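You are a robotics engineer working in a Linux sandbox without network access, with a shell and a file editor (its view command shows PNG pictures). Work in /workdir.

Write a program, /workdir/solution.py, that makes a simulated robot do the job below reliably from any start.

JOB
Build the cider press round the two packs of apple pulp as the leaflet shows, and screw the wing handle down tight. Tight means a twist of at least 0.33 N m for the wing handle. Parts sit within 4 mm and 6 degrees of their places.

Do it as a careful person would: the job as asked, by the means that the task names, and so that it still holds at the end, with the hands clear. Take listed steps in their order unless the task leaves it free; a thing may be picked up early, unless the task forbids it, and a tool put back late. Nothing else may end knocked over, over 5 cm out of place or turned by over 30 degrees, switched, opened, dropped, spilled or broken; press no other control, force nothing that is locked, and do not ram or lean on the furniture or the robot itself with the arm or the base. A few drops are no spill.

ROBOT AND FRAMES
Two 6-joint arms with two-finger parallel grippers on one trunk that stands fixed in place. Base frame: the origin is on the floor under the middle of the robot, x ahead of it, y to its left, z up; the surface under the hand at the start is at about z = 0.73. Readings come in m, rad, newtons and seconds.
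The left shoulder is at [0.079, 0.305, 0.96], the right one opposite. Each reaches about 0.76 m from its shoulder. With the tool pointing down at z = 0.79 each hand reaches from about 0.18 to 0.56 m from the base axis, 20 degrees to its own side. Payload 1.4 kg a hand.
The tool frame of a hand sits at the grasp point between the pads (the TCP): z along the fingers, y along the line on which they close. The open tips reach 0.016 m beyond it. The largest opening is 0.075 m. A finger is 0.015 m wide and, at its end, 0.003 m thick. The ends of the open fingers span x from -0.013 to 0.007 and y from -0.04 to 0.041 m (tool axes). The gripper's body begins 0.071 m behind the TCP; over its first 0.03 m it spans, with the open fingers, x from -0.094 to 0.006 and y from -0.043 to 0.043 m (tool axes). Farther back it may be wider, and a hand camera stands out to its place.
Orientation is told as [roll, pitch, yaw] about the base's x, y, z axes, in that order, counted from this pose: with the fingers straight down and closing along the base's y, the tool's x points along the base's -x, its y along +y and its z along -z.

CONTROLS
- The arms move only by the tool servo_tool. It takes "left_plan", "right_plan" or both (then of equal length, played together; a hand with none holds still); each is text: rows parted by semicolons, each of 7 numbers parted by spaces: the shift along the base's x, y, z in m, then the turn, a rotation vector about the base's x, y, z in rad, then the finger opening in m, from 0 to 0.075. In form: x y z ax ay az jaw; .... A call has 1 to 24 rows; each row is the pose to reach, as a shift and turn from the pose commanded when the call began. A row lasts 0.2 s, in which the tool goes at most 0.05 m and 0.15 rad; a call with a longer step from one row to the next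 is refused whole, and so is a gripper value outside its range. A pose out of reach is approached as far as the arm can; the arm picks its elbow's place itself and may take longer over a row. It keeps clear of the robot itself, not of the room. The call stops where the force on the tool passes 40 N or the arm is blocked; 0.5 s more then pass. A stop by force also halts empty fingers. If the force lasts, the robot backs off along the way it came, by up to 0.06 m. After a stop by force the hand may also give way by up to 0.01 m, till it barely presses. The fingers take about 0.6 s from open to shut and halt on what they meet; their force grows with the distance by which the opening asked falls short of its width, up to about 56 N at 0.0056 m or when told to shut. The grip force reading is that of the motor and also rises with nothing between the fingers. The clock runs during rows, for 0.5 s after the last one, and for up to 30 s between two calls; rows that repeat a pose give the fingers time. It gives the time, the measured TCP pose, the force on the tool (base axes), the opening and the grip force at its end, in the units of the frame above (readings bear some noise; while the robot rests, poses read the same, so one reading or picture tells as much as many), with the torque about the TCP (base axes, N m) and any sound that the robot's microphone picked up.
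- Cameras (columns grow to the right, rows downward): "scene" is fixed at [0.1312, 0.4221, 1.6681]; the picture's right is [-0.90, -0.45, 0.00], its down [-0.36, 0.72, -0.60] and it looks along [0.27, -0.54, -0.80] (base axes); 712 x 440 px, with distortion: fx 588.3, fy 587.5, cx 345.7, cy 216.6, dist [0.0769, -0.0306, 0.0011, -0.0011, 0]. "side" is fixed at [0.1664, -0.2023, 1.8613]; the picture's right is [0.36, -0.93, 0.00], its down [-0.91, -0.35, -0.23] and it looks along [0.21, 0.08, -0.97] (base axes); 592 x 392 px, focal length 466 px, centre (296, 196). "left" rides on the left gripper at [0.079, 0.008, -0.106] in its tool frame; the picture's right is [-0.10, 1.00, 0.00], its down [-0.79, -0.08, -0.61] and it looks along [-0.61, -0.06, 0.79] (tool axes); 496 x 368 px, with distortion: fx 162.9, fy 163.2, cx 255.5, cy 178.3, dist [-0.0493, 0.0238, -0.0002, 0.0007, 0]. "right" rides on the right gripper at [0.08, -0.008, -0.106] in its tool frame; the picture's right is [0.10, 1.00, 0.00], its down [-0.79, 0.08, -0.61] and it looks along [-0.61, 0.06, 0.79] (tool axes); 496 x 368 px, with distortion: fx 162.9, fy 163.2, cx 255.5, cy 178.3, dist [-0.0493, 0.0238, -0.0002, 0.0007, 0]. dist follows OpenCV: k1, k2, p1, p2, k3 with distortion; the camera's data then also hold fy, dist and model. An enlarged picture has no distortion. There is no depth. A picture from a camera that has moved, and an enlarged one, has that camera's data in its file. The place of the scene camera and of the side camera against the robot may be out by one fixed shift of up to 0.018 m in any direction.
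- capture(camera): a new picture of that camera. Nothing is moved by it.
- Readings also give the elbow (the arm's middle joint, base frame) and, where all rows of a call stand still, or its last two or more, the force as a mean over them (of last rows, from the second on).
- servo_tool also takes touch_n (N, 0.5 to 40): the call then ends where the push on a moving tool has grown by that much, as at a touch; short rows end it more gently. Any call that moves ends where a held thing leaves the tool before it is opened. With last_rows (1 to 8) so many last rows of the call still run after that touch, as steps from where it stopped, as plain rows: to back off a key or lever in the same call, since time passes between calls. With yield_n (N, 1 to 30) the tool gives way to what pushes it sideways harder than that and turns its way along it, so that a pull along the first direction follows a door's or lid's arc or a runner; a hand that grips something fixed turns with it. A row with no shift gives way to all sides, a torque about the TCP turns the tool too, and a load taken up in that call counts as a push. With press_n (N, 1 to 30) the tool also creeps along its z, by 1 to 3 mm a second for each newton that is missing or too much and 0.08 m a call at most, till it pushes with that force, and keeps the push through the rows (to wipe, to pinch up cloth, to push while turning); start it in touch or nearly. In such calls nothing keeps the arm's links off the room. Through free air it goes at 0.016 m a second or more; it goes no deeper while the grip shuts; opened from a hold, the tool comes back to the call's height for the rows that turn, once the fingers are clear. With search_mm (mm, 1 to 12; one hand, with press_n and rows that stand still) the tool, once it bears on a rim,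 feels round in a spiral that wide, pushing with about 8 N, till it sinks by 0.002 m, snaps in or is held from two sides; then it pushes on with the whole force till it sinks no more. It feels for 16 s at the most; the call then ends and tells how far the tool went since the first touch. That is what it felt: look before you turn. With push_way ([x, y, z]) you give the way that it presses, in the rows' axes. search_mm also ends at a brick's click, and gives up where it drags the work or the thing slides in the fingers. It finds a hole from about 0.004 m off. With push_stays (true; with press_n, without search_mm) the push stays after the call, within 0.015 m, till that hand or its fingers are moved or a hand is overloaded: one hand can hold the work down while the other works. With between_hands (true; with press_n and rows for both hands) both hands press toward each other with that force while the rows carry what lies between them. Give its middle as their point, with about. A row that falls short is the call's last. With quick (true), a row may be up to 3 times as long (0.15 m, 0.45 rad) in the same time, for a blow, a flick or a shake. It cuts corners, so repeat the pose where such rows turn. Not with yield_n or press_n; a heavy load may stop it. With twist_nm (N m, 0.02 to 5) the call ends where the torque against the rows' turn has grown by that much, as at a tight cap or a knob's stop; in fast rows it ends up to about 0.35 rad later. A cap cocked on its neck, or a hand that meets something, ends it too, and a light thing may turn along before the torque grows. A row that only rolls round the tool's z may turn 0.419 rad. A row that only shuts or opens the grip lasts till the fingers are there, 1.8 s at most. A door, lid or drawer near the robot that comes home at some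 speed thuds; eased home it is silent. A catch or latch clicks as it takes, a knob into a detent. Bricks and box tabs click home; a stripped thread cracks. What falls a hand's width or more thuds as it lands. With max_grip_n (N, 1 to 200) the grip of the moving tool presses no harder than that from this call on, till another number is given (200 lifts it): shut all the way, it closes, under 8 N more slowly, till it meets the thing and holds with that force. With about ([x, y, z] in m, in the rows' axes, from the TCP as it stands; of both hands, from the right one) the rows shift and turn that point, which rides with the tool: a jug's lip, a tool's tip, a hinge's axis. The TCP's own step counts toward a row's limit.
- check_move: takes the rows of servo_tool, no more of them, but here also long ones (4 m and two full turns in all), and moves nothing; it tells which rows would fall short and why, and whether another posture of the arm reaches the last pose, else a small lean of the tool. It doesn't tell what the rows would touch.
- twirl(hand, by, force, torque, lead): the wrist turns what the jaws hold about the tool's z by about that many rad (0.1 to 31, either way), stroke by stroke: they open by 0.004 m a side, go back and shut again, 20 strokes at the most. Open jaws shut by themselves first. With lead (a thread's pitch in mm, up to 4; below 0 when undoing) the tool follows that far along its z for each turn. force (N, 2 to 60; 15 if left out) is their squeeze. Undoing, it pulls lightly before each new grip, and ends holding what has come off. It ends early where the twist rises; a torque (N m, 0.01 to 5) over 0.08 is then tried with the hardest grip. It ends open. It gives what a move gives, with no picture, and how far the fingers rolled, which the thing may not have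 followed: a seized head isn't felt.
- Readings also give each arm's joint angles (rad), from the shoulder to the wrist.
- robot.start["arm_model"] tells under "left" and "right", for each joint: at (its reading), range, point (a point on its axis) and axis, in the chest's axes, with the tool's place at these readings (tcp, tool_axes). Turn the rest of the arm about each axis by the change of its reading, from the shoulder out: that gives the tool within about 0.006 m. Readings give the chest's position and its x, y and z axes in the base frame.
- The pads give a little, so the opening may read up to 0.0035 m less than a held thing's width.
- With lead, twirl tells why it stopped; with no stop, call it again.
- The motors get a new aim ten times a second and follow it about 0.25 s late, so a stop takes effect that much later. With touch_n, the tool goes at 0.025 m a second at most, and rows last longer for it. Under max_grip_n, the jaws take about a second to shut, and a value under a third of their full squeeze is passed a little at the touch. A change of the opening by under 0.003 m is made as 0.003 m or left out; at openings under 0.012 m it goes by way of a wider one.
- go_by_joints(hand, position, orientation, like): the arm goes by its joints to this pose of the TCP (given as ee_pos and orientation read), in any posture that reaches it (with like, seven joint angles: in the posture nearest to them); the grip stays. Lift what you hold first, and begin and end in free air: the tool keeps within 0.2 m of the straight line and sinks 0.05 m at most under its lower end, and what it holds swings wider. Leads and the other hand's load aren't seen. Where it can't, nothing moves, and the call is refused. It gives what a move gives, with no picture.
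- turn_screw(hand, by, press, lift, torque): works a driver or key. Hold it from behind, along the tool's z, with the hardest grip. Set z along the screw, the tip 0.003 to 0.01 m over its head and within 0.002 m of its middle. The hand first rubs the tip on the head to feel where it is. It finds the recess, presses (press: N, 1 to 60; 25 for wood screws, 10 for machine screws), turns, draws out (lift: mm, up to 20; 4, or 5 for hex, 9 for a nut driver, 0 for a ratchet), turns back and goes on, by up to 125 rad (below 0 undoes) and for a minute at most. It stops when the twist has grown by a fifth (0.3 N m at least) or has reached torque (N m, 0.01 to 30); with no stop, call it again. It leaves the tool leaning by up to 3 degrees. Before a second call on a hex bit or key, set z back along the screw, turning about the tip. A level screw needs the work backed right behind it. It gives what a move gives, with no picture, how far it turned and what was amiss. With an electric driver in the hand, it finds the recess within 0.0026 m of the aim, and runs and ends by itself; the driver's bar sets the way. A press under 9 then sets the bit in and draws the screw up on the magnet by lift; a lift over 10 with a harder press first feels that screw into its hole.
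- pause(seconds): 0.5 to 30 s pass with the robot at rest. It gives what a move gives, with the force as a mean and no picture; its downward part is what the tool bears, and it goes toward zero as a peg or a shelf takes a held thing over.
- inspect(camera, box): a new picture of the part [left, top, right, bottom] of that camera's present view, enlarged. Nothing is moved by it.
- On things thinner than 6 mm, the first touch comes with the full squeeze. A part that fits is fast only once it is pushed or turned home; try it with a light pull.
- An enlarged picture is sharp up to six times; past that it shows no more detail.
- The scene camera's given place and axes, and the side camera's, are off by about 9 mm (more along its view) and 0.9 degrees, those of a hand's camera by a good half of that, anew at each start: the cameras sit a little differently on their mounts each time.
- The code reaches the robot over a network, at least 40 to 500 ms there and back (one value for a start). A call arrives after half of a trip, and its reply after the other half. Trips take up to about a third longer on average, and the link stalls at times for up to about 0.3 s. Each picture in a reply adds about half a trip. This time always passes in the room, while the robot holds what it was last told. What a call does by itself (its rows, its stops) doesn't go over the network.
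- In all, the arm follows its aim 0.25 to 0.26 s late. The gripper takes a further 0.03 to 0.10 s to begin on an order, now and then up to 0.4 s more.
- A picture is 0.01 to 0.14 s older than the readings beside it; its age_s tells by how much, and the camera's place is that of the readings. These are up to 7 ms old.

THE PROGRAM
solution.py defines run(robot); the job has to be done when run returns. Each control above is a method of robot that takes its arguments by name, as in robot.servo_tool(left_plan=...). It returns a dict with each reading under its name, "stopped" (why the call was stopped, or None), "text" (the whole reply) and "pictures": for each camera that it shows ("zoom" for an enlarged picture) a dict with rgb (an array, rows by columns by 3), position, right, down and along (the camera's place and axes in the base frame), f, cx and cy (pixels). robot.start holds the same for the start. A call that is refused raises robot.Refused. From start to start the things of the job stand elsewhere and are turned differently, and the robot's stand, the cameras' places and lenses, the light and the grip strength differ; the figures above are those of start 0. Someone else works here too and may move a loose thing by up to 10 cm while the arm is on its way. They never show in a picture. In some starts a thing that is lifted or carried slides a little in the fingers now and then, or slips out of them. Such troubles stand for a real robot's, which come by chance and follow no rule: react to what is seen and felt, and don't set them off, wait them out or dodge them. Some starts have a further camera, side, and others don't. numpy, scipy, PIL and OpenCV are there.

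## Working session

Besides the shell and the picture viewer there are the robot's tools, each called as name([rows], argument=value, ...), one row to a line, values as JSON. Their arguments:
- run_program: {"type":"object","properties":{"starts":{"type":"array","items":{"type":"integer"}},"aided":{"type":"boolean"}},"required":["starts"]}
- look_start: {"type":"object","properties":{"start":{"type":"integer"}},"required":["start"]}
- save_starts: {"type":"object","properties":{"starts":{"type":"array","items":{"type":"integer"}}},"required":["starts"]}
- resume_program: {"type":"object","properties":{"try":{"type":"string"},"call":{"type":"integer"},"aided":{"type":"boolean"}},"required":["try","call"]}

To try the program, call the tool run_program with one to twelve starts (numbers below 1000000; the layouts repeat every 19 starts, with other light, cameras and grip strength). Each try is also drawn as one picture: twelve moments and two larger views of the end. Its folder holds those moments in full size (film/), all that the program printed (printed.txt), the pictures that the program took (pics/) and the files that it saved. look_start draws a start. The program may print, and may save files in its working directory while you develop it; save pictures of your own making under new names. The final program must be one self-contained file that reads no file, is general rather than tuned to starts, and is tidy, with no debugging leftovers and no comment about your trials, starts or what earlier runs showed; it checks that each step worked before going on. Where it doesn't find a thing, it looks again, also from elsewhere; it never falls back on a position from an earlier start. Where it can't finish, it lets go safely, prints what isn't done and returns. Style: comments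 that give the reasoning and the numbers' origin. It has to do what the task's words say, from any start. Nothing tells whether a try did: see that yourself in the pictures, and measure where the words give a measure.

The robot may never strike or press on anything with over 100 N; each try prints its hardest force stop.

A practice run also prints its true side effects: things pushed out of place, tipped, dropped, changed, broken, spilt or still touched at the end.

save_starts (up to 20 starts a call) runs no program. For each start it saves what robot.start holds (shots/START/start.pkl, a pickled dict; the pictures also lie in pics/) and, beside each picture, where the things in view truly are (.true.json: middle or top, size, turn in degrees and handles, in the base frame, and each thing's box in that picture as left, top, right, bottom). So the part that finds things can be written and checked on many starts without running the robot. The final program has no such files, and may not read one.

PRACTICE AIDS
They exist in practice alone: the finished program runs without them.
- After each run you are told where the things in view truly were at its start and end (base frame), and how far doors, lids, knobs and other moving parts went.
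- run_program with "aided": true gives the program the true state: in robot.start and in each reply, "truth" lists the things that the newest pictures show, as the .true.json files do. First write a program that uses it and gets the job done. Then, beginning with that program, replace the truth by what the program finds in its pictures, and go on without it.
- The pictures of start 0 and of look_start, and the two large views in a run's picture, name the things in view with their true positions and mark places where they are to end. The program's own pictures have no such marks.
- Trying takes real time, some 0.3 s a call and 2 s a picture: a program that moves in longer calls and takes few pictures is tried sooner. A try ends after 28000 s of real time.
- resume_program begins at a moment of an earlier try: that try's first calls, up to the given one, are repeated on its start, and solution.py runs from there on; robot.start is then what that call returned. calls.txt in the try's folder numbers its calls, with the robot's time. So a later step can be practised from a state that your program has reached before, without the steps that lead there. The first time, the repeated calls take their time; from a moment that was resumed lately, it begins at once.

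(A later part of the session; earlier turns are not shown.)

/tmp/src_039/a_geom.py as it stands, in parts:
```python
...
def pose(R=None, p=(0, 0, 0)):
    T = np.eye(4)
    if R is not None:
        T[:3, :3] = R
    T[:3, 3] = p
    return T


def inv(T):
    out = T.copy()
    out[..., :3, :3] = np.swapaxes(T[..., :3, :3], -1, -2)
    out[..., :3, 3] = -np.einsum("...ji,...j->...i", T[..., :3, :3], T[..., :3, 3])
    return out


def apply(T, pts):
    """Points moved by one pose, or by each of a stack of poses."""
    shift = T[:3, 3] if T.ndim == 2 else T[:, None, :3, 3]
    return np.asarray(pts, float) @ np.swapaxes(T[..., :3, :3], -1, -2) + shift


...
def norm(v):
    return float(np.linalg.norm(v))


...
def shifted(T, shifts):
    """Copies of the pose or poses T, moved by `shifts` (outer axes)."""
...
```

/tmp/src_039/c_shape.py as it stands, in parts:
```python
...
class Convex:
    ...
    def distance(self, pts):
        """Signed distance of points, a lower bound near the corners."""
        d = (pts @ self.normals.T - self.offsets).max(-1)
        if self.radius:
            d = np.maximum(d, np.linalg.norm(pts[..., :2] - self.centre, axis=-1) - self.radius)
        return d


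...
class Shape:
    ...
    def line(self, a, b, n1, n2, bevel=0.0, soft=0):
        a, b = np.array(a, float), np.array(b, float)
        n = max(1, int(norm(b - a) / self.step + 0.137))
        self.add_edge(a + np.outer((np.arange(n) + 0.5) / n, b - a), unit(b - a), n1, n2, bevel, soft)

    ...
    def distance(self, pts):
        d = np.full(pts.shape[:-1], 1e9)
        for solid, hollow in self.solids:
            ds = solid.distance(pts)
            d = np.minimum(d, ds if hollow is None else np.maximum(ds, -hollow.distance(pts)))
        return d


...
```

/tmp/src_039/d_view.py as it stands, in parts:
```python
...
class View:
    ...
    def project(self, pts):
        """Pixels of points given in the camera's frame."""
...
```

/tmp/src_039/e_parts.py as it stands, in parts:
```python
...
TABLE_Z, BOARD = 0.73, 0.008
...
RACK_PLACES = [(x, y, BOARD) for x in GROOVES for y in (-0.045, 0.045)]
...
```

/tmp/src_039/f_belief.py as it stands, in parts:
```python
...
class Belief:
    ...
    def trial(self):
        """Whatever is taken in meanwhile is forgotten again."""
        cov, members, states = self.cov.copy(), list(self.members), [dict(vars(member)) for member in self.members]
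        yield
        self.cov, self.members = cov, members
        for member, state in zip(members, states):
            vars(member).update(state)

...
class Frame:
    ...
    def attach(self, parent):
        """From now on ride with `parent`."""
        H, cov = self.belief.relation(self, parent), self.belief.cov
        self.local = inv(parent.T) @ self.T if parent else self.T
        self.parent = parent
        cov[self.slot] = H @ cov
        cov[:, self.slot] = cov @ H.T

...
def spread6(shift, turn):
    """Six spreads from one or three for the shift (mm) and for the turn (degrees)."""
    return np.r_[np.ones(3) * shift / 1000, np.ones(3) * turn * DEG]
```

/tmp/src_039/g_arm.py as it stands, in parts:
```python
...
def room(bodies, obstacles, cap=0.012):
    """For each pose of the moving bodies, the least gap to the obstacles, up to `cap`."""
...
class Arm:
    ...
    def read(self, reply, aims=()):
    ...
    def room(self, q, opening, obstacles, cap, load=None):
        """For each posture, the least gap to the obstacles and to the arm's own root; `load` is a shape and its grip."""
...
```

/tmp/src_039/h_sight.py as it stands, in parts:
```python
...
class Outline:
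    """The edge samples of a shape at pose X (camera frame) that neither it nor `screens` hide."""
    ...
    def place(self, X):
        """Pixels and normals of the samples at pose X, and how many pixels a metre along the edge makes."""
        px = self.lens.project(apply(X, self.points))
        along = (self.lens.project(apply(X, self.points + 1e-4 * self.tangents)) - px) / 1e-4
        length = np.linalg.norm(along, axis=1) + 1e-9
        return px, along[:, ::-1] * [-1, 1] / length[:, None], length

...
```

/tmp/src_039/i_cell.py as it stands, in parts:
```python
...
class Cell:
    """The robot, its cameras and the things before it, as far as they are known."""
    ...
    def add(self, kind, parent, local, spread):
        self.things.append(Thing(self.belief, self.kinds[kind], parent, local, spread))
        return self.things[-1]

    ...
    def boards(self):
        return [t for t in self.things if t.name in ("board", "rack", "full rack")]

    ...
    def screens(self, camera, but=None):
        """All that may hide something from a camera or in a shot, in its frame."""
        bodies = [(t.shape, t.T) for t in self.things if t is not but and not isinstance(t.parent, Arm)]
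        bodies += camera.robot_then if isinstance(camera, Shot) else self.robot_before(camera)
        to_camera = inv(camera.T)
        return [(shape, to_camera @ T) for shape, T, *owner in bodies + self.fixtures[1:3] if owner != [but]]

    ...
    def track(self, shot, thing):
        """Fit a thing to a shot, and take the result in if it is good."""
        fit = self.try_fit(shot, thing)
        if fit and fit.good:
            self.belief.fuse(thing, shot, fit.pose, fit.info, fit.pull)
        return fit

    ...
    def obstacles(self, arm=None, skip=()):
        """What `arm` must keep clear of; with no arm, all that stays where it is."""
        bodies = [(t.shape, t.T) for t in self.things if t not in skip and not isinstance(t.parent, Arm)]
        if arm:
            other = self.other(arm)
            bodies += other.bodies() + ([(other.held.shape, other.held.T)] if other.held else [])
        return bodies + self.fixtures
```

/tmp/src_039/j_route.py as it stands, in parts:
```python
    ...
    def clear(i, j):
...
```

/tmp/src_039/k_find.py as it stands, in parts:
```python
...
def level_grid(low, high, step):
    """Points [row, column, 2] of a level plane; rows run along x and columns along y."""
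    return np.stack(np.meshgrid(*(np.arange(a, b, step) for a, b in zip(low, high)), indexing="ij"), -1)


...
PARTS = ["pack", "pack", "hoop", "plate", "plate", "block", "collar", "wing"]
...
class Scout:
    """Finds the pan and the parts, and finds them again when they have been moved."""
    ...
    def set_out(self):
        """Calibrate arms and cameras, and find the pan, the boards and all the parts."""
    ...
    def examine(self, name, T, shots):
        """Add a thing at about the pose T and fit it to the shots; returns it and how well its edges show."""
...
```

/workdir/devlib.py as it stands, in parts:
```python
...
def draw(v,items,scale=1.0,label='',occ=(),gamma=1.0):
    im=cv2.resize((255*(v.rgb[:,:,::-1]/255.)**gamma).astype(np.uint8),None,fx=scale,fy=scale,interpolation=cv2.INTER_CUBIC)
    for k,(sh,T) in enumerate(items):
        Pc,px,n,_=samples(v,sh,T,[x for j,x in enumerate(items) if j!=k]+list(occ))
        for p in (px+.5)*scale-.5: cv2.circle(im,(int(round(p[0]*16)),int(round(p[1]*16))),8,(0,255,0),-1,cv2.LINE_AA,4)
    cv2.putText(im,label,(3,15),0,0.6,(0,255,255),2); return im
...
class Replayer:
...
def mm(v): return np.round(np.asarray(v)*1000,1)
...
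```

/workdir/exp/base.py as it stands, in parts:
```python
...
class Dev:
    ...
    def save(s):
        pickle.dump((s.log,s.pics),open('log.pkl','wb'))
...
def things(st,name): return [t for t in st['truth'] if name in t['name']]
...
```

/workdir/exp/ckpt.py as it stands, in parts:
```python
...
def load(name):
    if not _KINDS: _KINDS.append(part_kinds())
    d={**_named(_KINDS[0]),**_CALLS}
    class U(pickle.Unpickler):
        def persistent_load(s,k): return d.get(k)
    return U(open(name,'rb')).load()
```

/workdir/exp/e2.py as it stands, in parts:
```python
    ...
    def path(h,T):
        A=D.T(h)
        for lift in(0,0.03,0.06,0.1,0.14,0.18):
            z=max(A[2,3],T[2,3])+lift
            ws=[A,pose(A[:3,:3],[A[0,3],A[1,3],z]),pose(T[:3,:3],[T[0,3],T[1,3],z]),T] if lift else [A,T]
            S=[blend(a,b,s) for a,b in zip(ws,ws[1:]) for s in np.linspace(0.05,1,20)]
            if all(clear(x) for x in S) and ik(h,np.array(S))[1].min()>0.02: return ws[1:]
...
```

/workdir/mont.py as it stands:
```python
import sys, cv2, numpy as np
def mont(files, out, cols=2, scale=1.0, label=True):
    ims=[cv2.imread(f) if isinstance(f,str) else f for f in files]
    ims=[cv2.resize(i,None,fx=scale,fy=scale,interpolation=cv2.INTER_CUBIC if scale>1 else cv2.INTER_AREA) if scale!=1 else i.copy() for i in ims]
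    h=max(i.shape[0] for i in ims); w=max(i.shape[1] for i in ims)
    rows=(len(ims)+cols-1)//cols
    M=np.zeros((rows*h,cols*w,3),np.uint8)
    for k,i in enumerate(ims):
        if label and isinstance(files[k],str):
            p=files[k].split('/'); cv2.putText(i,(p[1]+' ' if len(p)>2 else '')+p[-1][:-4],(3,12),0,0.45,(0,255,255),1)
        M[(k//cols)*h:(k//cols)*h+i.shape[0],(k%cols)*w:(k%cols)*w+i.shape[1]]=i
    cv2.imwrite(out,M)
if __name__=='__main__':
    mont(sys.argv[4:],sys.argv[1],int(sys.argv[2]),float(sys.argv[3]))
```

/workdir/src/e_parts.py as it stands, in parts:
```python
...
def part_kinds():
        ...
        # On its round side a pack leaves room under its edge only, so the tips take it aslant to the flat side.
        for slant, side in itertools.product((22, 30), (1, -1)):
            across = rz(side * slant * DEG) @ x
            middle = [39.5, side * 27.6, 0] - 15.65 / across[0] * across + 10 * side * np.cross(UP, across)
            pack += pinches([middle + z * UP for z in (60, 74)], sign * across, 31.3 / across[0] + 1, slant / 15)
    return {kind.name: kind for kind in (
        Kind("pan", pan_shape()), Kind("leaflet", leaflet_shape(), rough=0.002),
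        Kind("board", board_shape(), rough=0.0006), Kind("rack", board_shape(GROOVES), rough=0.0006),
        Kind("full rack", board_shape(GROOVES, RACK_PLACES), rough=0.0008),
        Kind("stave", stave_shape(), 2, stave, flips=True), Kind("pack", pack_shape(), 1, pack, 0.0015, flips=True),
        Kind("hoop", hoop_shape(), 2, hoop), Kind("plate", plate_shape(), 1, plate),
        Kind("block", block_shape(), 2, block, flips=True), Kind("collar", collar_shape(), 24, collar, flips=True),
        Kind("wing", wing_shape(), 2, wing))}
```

View /tmp/m.png

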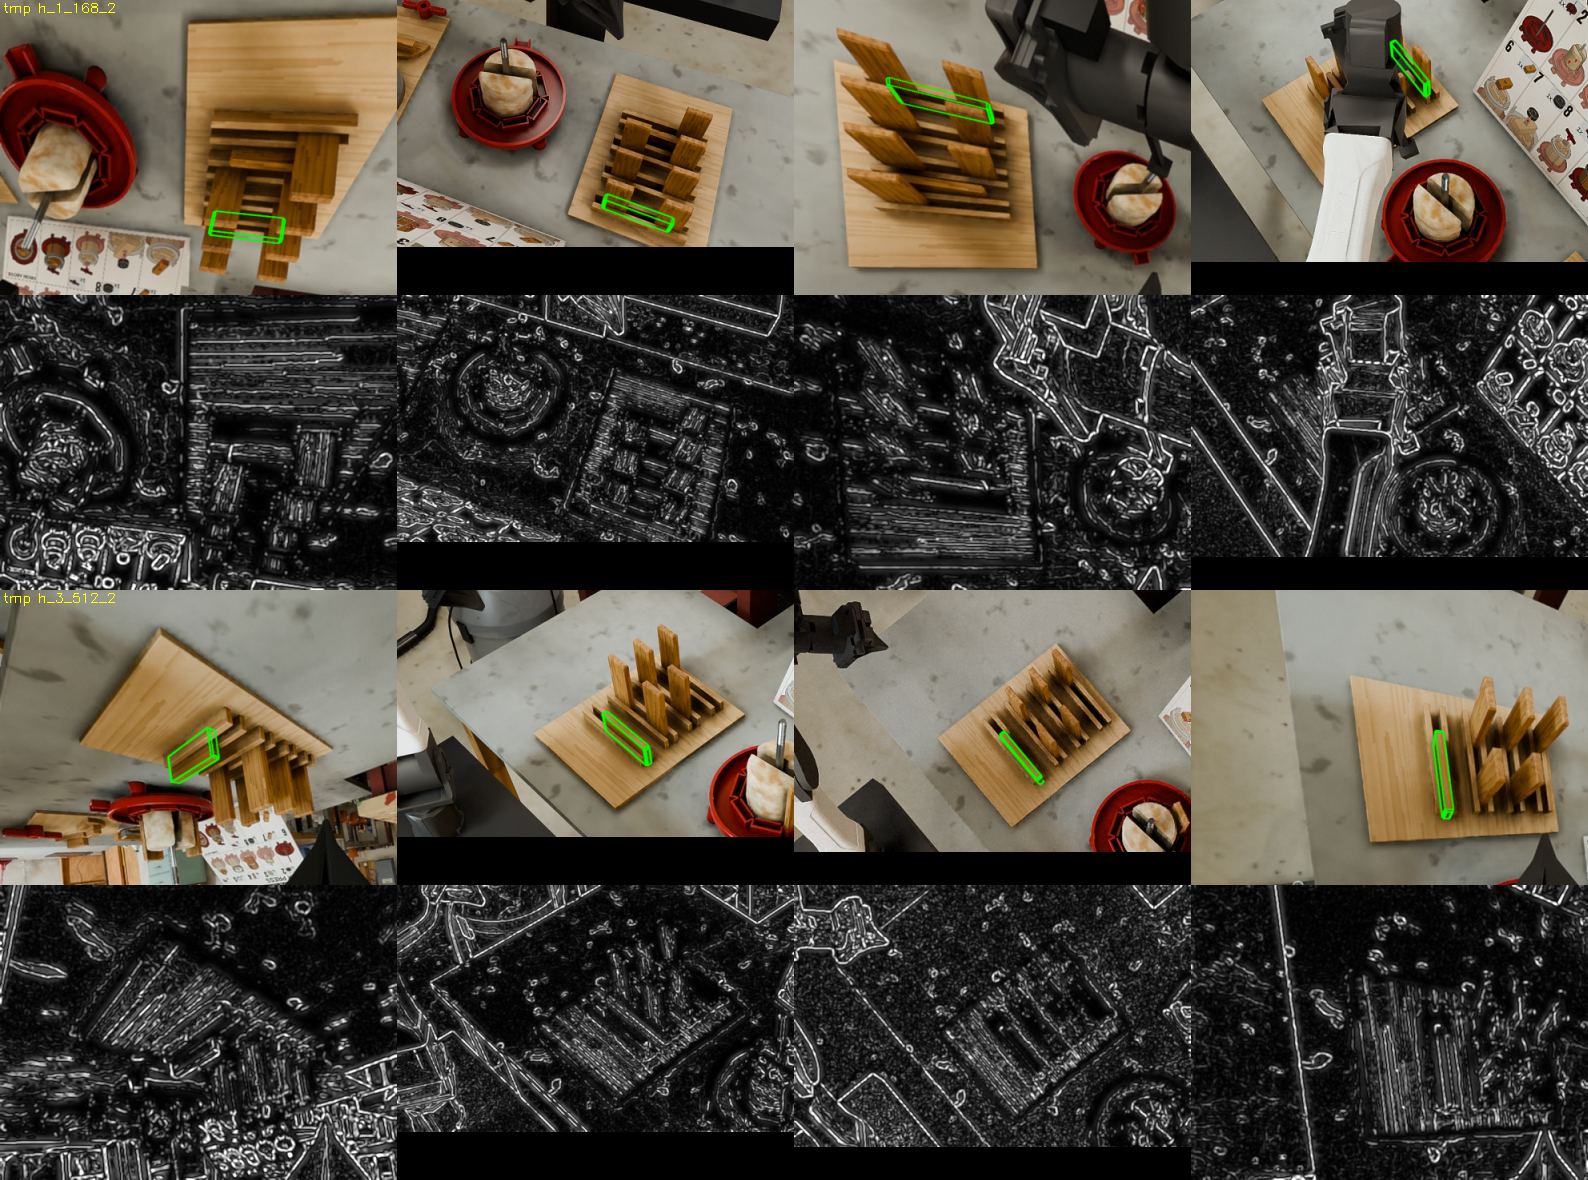

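```bash
cd /workdir && cat > /tmp/hunt3.py <<'E'
from scipy.spatial import cKDTree
LEVEL=float(os.environ.get('LEVEL',0.035))
def crests(colour):
    gx, gy = (cv2.Sobel(colour, cv2.CV_32F, *d, scale=1 / 8) for d in ((1, 0), (0, 1)))
    xx, xy, yy = (cv2.GaussianBlur((a * b).sum(2), (0, 0), 0.5) for a, b in ((gx, gx), (gx, gy), (gy, gy)))
    power, angle = np.hypot(xx - yy, 2 * xy), np.arctan2(2 * xy, xx - yy)
    px = np.float32(level_grid((0, 0), power.shape, 1)[..., ::-1])
    step = np.dstack([np.cos(angle / 2), np.sin(angle / 2)])
    beside = [cv2.remap(power, px + s * step, None, cv2.INTER_LINEAR, borderMode=cv2.BORDER_REPLICATE) for s in (-1, 1)]
    strength = (power > beside[0]) * (power >= beside[1]) * power / (power + LEVEL ** 2 + 0.5 * cv2.GaussianBlur(power, (0, 0), 3))
    return np.dstack([np.cos(angle), np.sin(angle)]) * strength[..., None]

class Hunt:
    STEP = 0.003
    def __init__(self, cell, shots, low, high):
        self.cell, self.shots, self.low, self.rng = cell, shots, np.array(low), np.random.default_rng(int(os.environ.get('SEED',4)))
        self.images = [self.unexplained(shot) for shot in shots]
        self.grid = np.stack(np.meshgrid(*(np.arange(a, b, self.STEP) for a, b in zip(low, high)), indexing="ij"), -1)
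        self.room = np.full(self.grid.shape[:3], 0.05)
        for shape, T in cell.obstacles():
            local = apply(inv(T), self.grid)
            close = ((local > shape.low - 0.05) & (local < shape.high + 0.05)).all(3)
            self.room[close] = np.minimum(self.room[close], shape.distance(local[close]))
    def unexplained(self, shot):
        cell, view = self.cell, shot.view
        pixels = level_grid((0, 0), (view.height, view.width), 1)[..., ::-1].reshape(-1, 2)
        coarse = level_grid((1, 1), (view.height, view.width), 3)[..., ::-1]
        rays = view.rays(coarse)
        lengths = np.linalg.norm(rays, axis=1)
        depth = np.min([shape.depth(inv(T)[:3, 3], rays / lengths[:, None] @ T[:3, :3]) for shape, T in cell.screens(shot)], 0) / lengths
        depth = cv2.resize(np.float32(depth.reshape(coarse.shape[:2])), (view.width, view.height), interpolation=cv2.INTER_NEAREST)
        known = []
        for thing in cell.things:
            X = inv(shot.T) @ thing.T
            known.append(np.hstack(Outline(view, thing.shape, X, cell.screens(shot, thing), 2000).place(X)[:2]))
        px, normals = np.hsplit(np.vstack(known), 2)
        away, k = cKDTree(px).query(pixels, distance_upper_bound=6)
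        field, near = crests(view.colour).reshape(-1, 2), np.isfinite(away)
        (nx, ny), k = normals[k[near]].T, k[near]
        alike = (field[near] * np.c_[nx * nx - ny * ny, 2 * nx * ny]).sum(1) / (np.linalg.norm(field[near], axis=1) + 1e-6)
        field[near] *= (1 - np.exp(-(((pixels[near] - px[k]) * normals[k]).sum(1) / 2.5) ** 4) * np.clip(alike, 0, 1) ** 2)[:, None]
        field = field.reshape(view.height, view.width, 2)
        return {blur: np.dstack([2.5 * blur * (cv2.GaussianBlur(field, (0, 0), blur) - BP*cv2.GaussianBlur(field, (0, 0), 3 + 2 * blur)), depth]) for blur in (3, 2, 1.2)}
    def score(self, e, poses, blur, slack):
        e = np.float32(e); total = count = 0
        for shot, images in zip(self.shots, self.images):
            X = np.float32(inv(shot.T) @ poses)
            eye = inv(X)[:, :3, 3]
            front = np.maximum(*(eye @ e[:, k:k + 3].T - (e[:, :3] * e[:, k:k + 3]).sum(1) for k in (6, 9))) > 0
            (x, y, z), (dx, dy, dz) = (np.moveaxis((X[:, :3, :3].reshape(-1, 3) @ e[:, k:k + 3].T).reshape(len(X), 3, -1) + X[:, :3, 3:] * (k == 0), 1, 0) for k in (0, 3))
            (fx,fy),(cx,cy)=np.float32(shot.view.focal),np.float32(shot.view.centre-.5)
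            f = cv2.remap(images[blur], x / z*fx+cx, y / z*fy+cy, cv2.INTER_NEAREST)
            tx, ty = dx - x / z * dz, dy - y / z * dz
            seen = front & (z < f[..., 2] + 0.003)
            total += (seen * (f[..., 0] * (ty * ty - tx * tx) - 2 * f[..., 1] * tx * ty) / (tx * tx + ty * ty + 0.1)).sum(1)
            count += seen.sum(1)
        at = np.clip(np.round((apply(poses, e[:, :3]) - self.low) / self.STEP).astype(int), 0, np.array(self.room.shape) - 1)
        gaps = self.room[at[..., 0], at[..., 1], at[..., 2]].min(1)
        return total / (count + REG * len(e) * len(self.shots)) - 30 * np.maximum(slack[0] - gaps, 0) - 10 * np.maximum(gaps - slack[1], 0)
    def climb(self, edges, poses, slack, counts):
        pts = edges[:, :3]; size = np.sqrt((pts ** 2).mean(0)) + 0.002
        for (blur, scatter, n), keep in zip(((3, 0.003, 32), (3, 0.003, 48), (2, 0.002, 64), (2, 0.0015, 64), (1.2, 0.001, 96), (1.2, 0.001, 96), (1.2, 0, 96)), counts):
            few = edges[np.unique(np.linspace(0, len(edges) - 1, n).astype(int))]
            scores = np.concatenate([self.score(few, part, blur, (slack[0] - scatter, slack[1] + scatter)) for part in np.array_split(poses, len(poses) // 2000 + 1)])
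            best = np.argsort(-scores)[:20 * keep]
            P = poses[best]
            spread = np.einsum("hij,j,hkj->hik", P[:, :3, :3], size, P[:, :3, :3]).reshape(-1, 9)
            _, first = np.unique(np.round(np.c_[P[:, :3, 3], spread, P[:, :3, :3]@pts.mean(0)] / 0.012), axis=0, return_index=True)
            best = best[np.sort(first)[:keep]]
            poses, scores = poses[best], scores[best]
            if scatter:
                moves = np.tile(np.eye(4), (15 * len(poses), 1, 1))
                draws = self.rng.normal(size=(len(moves), 6)) * scatter * (self.rng.random((len(moves), 6)) < 0.6)
                moves[:, :3, 3] = draws[:, :3] * np.sqrt(size / size.mean())
                moves[:, :3, :3] = Rotation.from_rotvec(draws[:, 3:] / np.sqrt((size ** 2).sum() - size ** 2+0.01**2)).as_matrix()
                poses = np.vstack([poses, np.repeat(poses, 15, 0) @ moves])
        return poses, scores
    def sticks(self, N=500000):
        rng = self.rng
        stick = np.zeros((8, 12)); stick[:, 0], stick[:, 3], stick[:, 7], stick[:, 10] = np.linspace(-0.018, 0.018, 8), 1, 1, -1
        free = self.grid[(self.room > 0.003) & (self.room < 0.05)]
        poses = shifted(np.eye(4), free[rng.integers(len(free), size=N)])
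        way = rng.normal(size=(N, 3)) * [1, 1, 0.6]
        poses[:, :3, :3] = frames(way, rng)
        return self.climb(stick, poses, (0.004, 1), (4000, 2500, 1500, 1000, 600, 400, 300))
    def search(self, shape, count, N=200000):
        rng = self.rng
        edges = shape.edges[shape.edges[:, 14] == 0].copy()
        edges[:, :3] -= shape.middle
        self.top = sticks, scores = self.sticks()
        k, j = rng.choice(len(sticks), N, p=scores**2/(scores**2).sum()), rng.integers(len(edges), size=N)
        R = frames(sticks[k, :3, 0] * rng.choice([-1, 1], (N, 1)), rng) @ frames(edges[j, 3:6], rng).transpose(0, 2, 1)
        poses = shifted(np.eye(4), sticks[k, :3, 3] - (R @ edges[j, :3, None])[..., 0]); poses[:, :3, :3] = R
        poses, scores = self.climb(edges, poses, (-0.002, 0.003), (3000, 1500, 800, 400, 200, 100, 100))
        found = []
        for T, s in zip(poses @ pose(None, -shape.middle), scores):
            if len(found) < count and all(shape.distance(apply(inv(other) @ T, shape.points)).max() > 0.008 for _, other in found):
                found.append((s, T))
        return found
def frames(x, rng):
    x = x / np.linalg.norm(x, axis=1, keepdims=True)
    y = np.cross(x, rng.normal(size=x.shape)); y /= np.linalg.norm(y, axis=1, keepdims=True)
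    return np.stack([x, y, np.cross(x, y)], -1)
BP=float(os.environ.get('BP',0.7)); REG=float(os.environ.get('REG',0.25))
E
cat > /tmp/h1.py <<'E'
import sys,time; sys.path.insert(0,'/workdir')
from devlib import *
exec(open('/tmp/hunt3.py').read())
for name in sys.argv[1:]:
    w,shots,wanted,spot,steps=load('drops/039_start%s.pkl'%name); c=w.cell; del c.fixtures[3:]
    t=time.time()
    for s in shots:
        for m in [c.pan]+c.boards(): c.track(s,m)
    sh=c.kinds[wanted[0]].shape; m=apply(spot,sh.middle)
    H=Hunt(c,shots,[m[0]-.19,m[1]-.19,TABLE_Z-0.01],[m[0]+.19,m[1]+.19,TABLE_Z+0.17]); t1=time.time()
    F=H.search(sh,8); t2=time.time(); out=[]
    for s_,T in F:
        with c.belief.trial():
            th,q=w.scout.examine(wanted[0],T,shots); out.append((q,s_,th.T)); c.things.remove(th)
    print(name,'%.0f+%.0f+%.0fs'%(t1-t,t2-t1,time.time()-t2),'top',H.top[1][[0,-1]])
    out.sort(key=lambda o:-o[0]-o[1])
    for q,s_,T in out[:int(os.environ.get('TOP',5))]: print('  q%.2f %.3f'%(q,s_),mm(apply(T,sh.middle)),np.round(T[2,:3],2))
    ims=[]
    for s in shots[:4]:
        im=draw(s.view,[(sh,inv(s.T)@out[0][2])],496/s.view.width)
        for a,b in s.view.project(apply(inv(s.T)@H.top[0][:100],[[-.018,0,0],[.018,0,0]]))*496/s.view.width: cv2.line(im,tuple(map(int,a)),tuple(map(int,b)),(255,0,255),1)
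        ims.append(im)
    mont(ims,'/tmp/h_%s.png'%name,4,0.7)
E
python3 /tmp/h1.py 1_168_2 2_181_2 3_656_2 & python3 /tmp/h1.py 3_512_2 3_865_2 2_487_2; wait; python3 mont.py /tmp/m.png 1 1 /tmp/h_{1_168_2,2_181_2,3_656_2,3_512_2,3_865_2,2_487_2}.png
```

```text
3_512_2 5+21+1s top [0.2757 0.1796]
  q0.65 0.104 [395.5 313.4 759.5] [ 0.02 -1.   -0.01]
  q0.32 0.088 [185.9 278.3 791.1] [ 0.42 -0.27 -0.87]
  q0.31 0.087 [320.4 284.2 759.4] [-0.01 -1.   -0.  ]
  q0.28 0.093 [320.2 315.8 759.1] [-0.    1.    0.01]
  q0.28 0.086 [320.3 297.2 761.2] [ 0.01  1.   -0.01]
3_865_2 5+17+2s top [0.4609 0.198 ]
  q0.64 0.242 [503.9 496.8 755. ] [ 0.01  1.   -0.09]
  q0.60 0.187 [450.2 204.8 757.3] [ 0.   -0.99 -0.12]
  q0.64 0.134 [502.7 497.1 755.2] [ 0.01 -1.    0.09]
  q0.60 0.143 [450.1 205.6 757.3] [0.   0.99 0.12]
  q0.45 0.122 [449.  197.4 758.2] [ 0.  1. -0.]
2_487_2 3+15+1s top [0.4315 0.2161]
  q0.62 0.217 [518.5 126.3 786.8] [ 0.72 -0.01  0.7 ]
  q0.54 0.148 [597.1 138.6 765.3] [-1.    0.01 -0.  ]
  q0.47 0.132 [512.8 126.  781.3] [ 0.71  0.02 -0.7 ]
  q0.43 0.151 [507.3 125.5 775.7] [ 0.71  0.01 -0.7 ]
  q0.42 0.157 [534.7 127.8 802.7] [ 0.7  -0.02  0.71]
1_168_2 6+22+1s top [0.3231 0.1681]
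  q0.57 0.081 [423.3 293.4 759.4] [-0.02 -1.   -0.  ]
  q0.54 0.091 [663.2  66.7 750.1] [-0.75 -0.66 -0.01]
  q0.44 0.085 [660.1 113.3 754. ] [ 0.67 -0.74 -0.01]
  q0.43 0.089 [680.1 112.  781.7] [-0.56  0.07 -0.83]
  q0.42 0.086 [683.1 110.8 783.6] [ 0.58 -0.21 -0.79]
2_181_2 6+15+1s top [0.3869 0.1911]
  q0.57 0.197 [426.2 -71.9 781.5] [-1.   -0.08 -0.03]
  q0.52 0.155 [425.3 -71.9 783.4] [ 0.99 -0.11  0.07]
  q0.53 0.130 [427.  -71.6 780.8] [-0.99  0.1   0.03]
  q0.47 0.140 [425.4 -71.6 784.2] [-0.99 -0.11 -0.1 ]
  q0.43 0.151 [426.3 -72.  783.4] [ 1.   -0.08 -0.04]
3_656_2 4+15+1s top [0.4617 0.2051]
  q0.66 0.266 [503.7 497.1 755.2] [ 0.01  1.   -0.09]
  q0.66 0.143 [503.1 497.6 755.2] [ 0.01  1.   -0.09]
  q0.66 0.139 [504.4 496.9 755.1] [-0.01 -1.   -0.09]
  q0.64 0.149 [503.2 496.4 755.7] [ 0.01  1.   -0.09]
  q0.64 0.129 [502.9 499.  754.9] [-0.01  1.    0.09]
```

View /tmp/m.png

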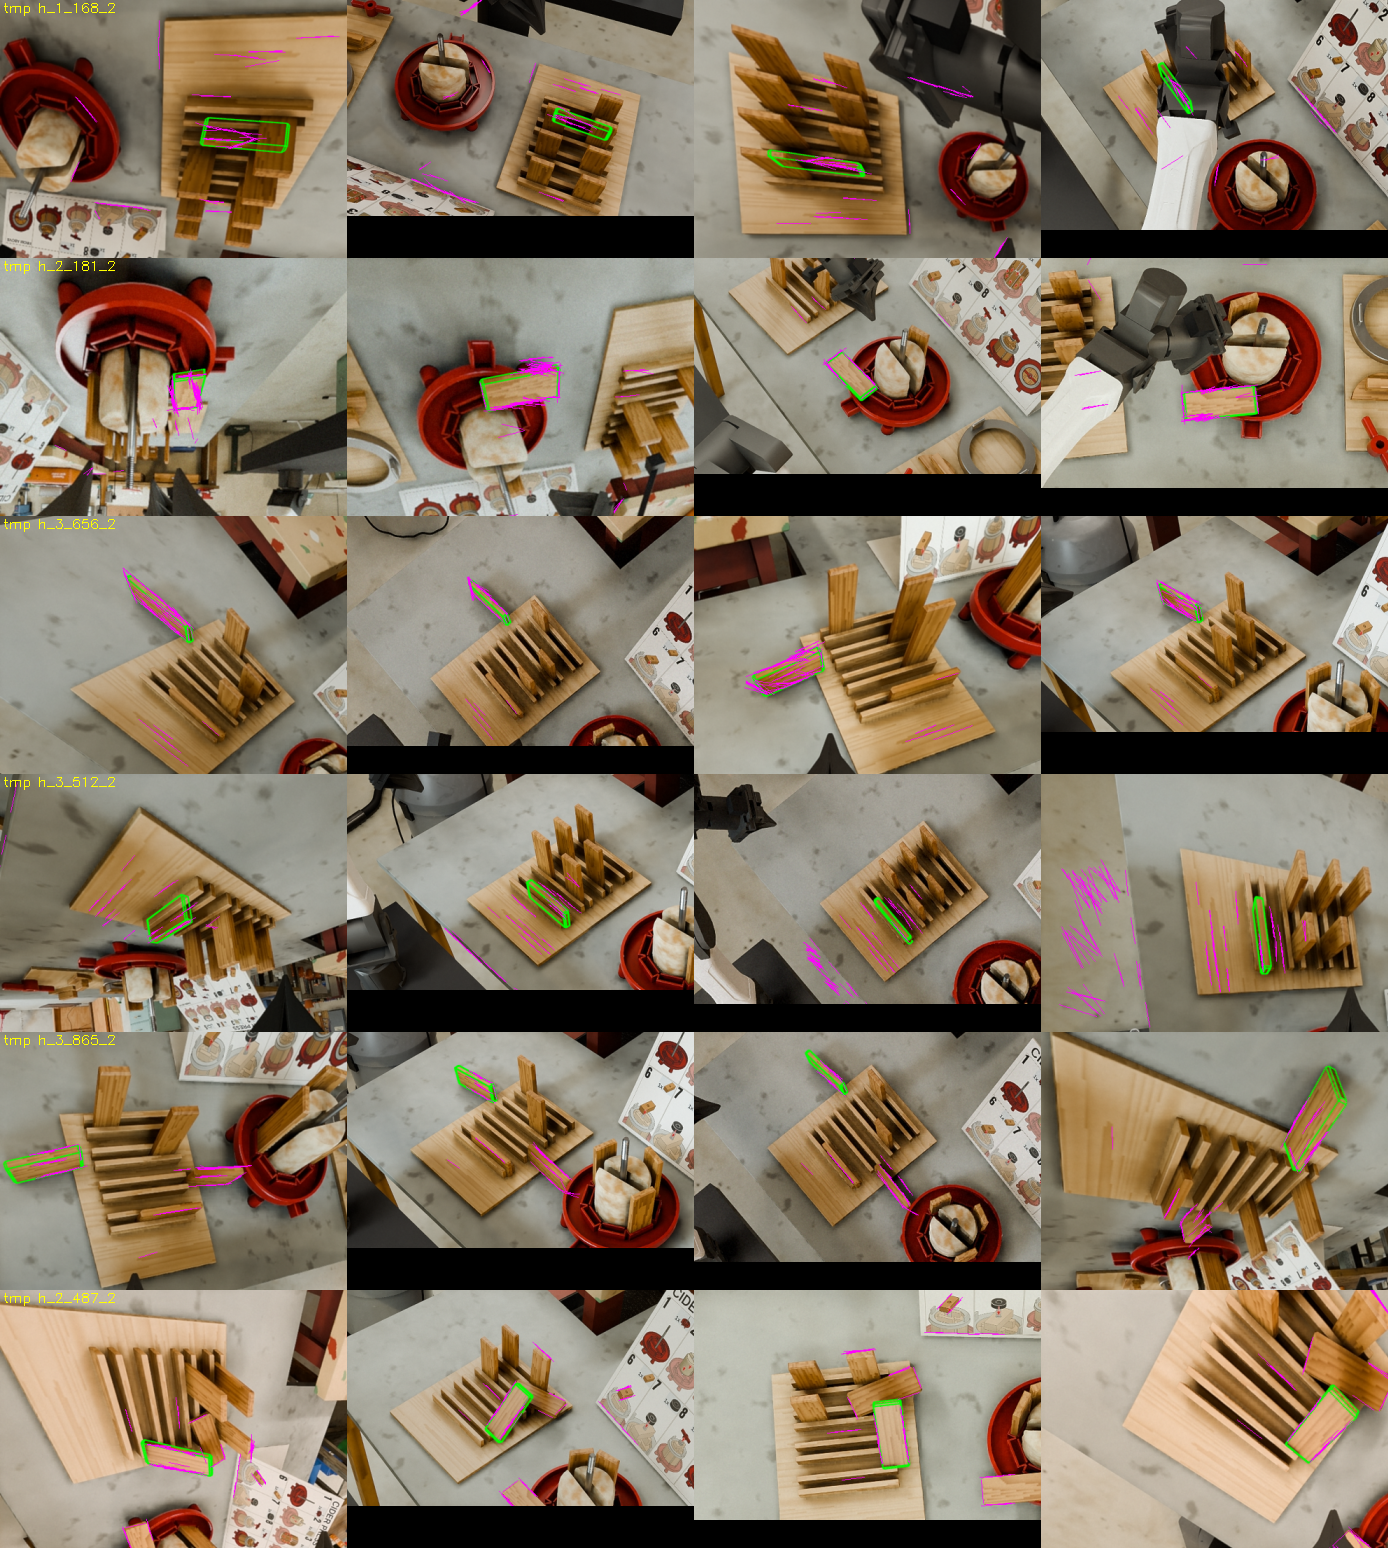

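```bash
cd /workdir && cat > /tmp/d2.py <<'E'
import sys; sys.path.insert(0,'/workdir')
import devlib as D
from devlib import *
_id=Scout.identify; keep={}
def identify(self,shots,wanted,low,high,enough):
    r=_id(self,shots,wanted,low,high,enough)
    if len([t for t in self.cell.things if t.name in PARTS])==8 and not keep:
        keep[1]=1; c=self.cell
        rack=[t for t in c.things if t.name=='full rack'][0]; rack.kind=c.kinds['rack']
        for place in RACK_PLACES: c.add("stave", rack, pose(None, place), spread6([0.8, 2, 0.3], [0.5, 1, 1.5])).attach(None)
        save('drops/survey_%s.pkl'%run.split('start')[1],(self,shots),c); raise Trouble
    return r
Scout.identify=identify
for run in sys.argv[1:]:
    keep.clear()
    try:
        D.REC=Replayer(run,0); c=Cell(D.REC); Scout(c).set_out()
    except Trouble: print(run,'ok',flush=True)
    except Exception as e: print(run,repr(e))
E
ls -la runs/03[2-9]*/rec.pkl; python3 /tmp/d2.py 039_start1 039_start2 & python3 /tmp/d2.py 039_start3 039_start5; wait
```

```text
-rw-r--r-- 1 agent agent   1433420 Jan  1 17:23 runs/033_start0/rec.pkl
-rw-r--r-- 1 agent agent  10569623 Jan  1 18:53 runs/035_start23/rec.pkl
-rw-r--r-- 1 agent agent   1684758 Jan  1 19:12 runs/036_start23/rec.pkl
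-rw-r--r-- 1 agent agent   4805356 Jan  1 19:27 runs/037_start38/rec.pkl
-rw-r--r-- 1 agent agent  14460113 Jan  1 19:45 runs/038_start33/rec.pkl
-rw-r--r-- 1 agent agent 571983985 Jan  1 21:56 runs/039_start1/rec.pkl
-rw-r--r-- 1 agent agent 166132090 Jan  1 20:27 runs/039_start2/rec.pkl
-rw-r--r-- 1 agent agent 213378055 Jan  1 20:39 runs/039_start3/rec.pkl
-rw-r--r-- 1 agent agent 135239254 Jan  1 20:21 runs/039_start5/rec.pkl
039_start1 ok
039_start3 ok
039_start5 ok
039_start2 ok
```

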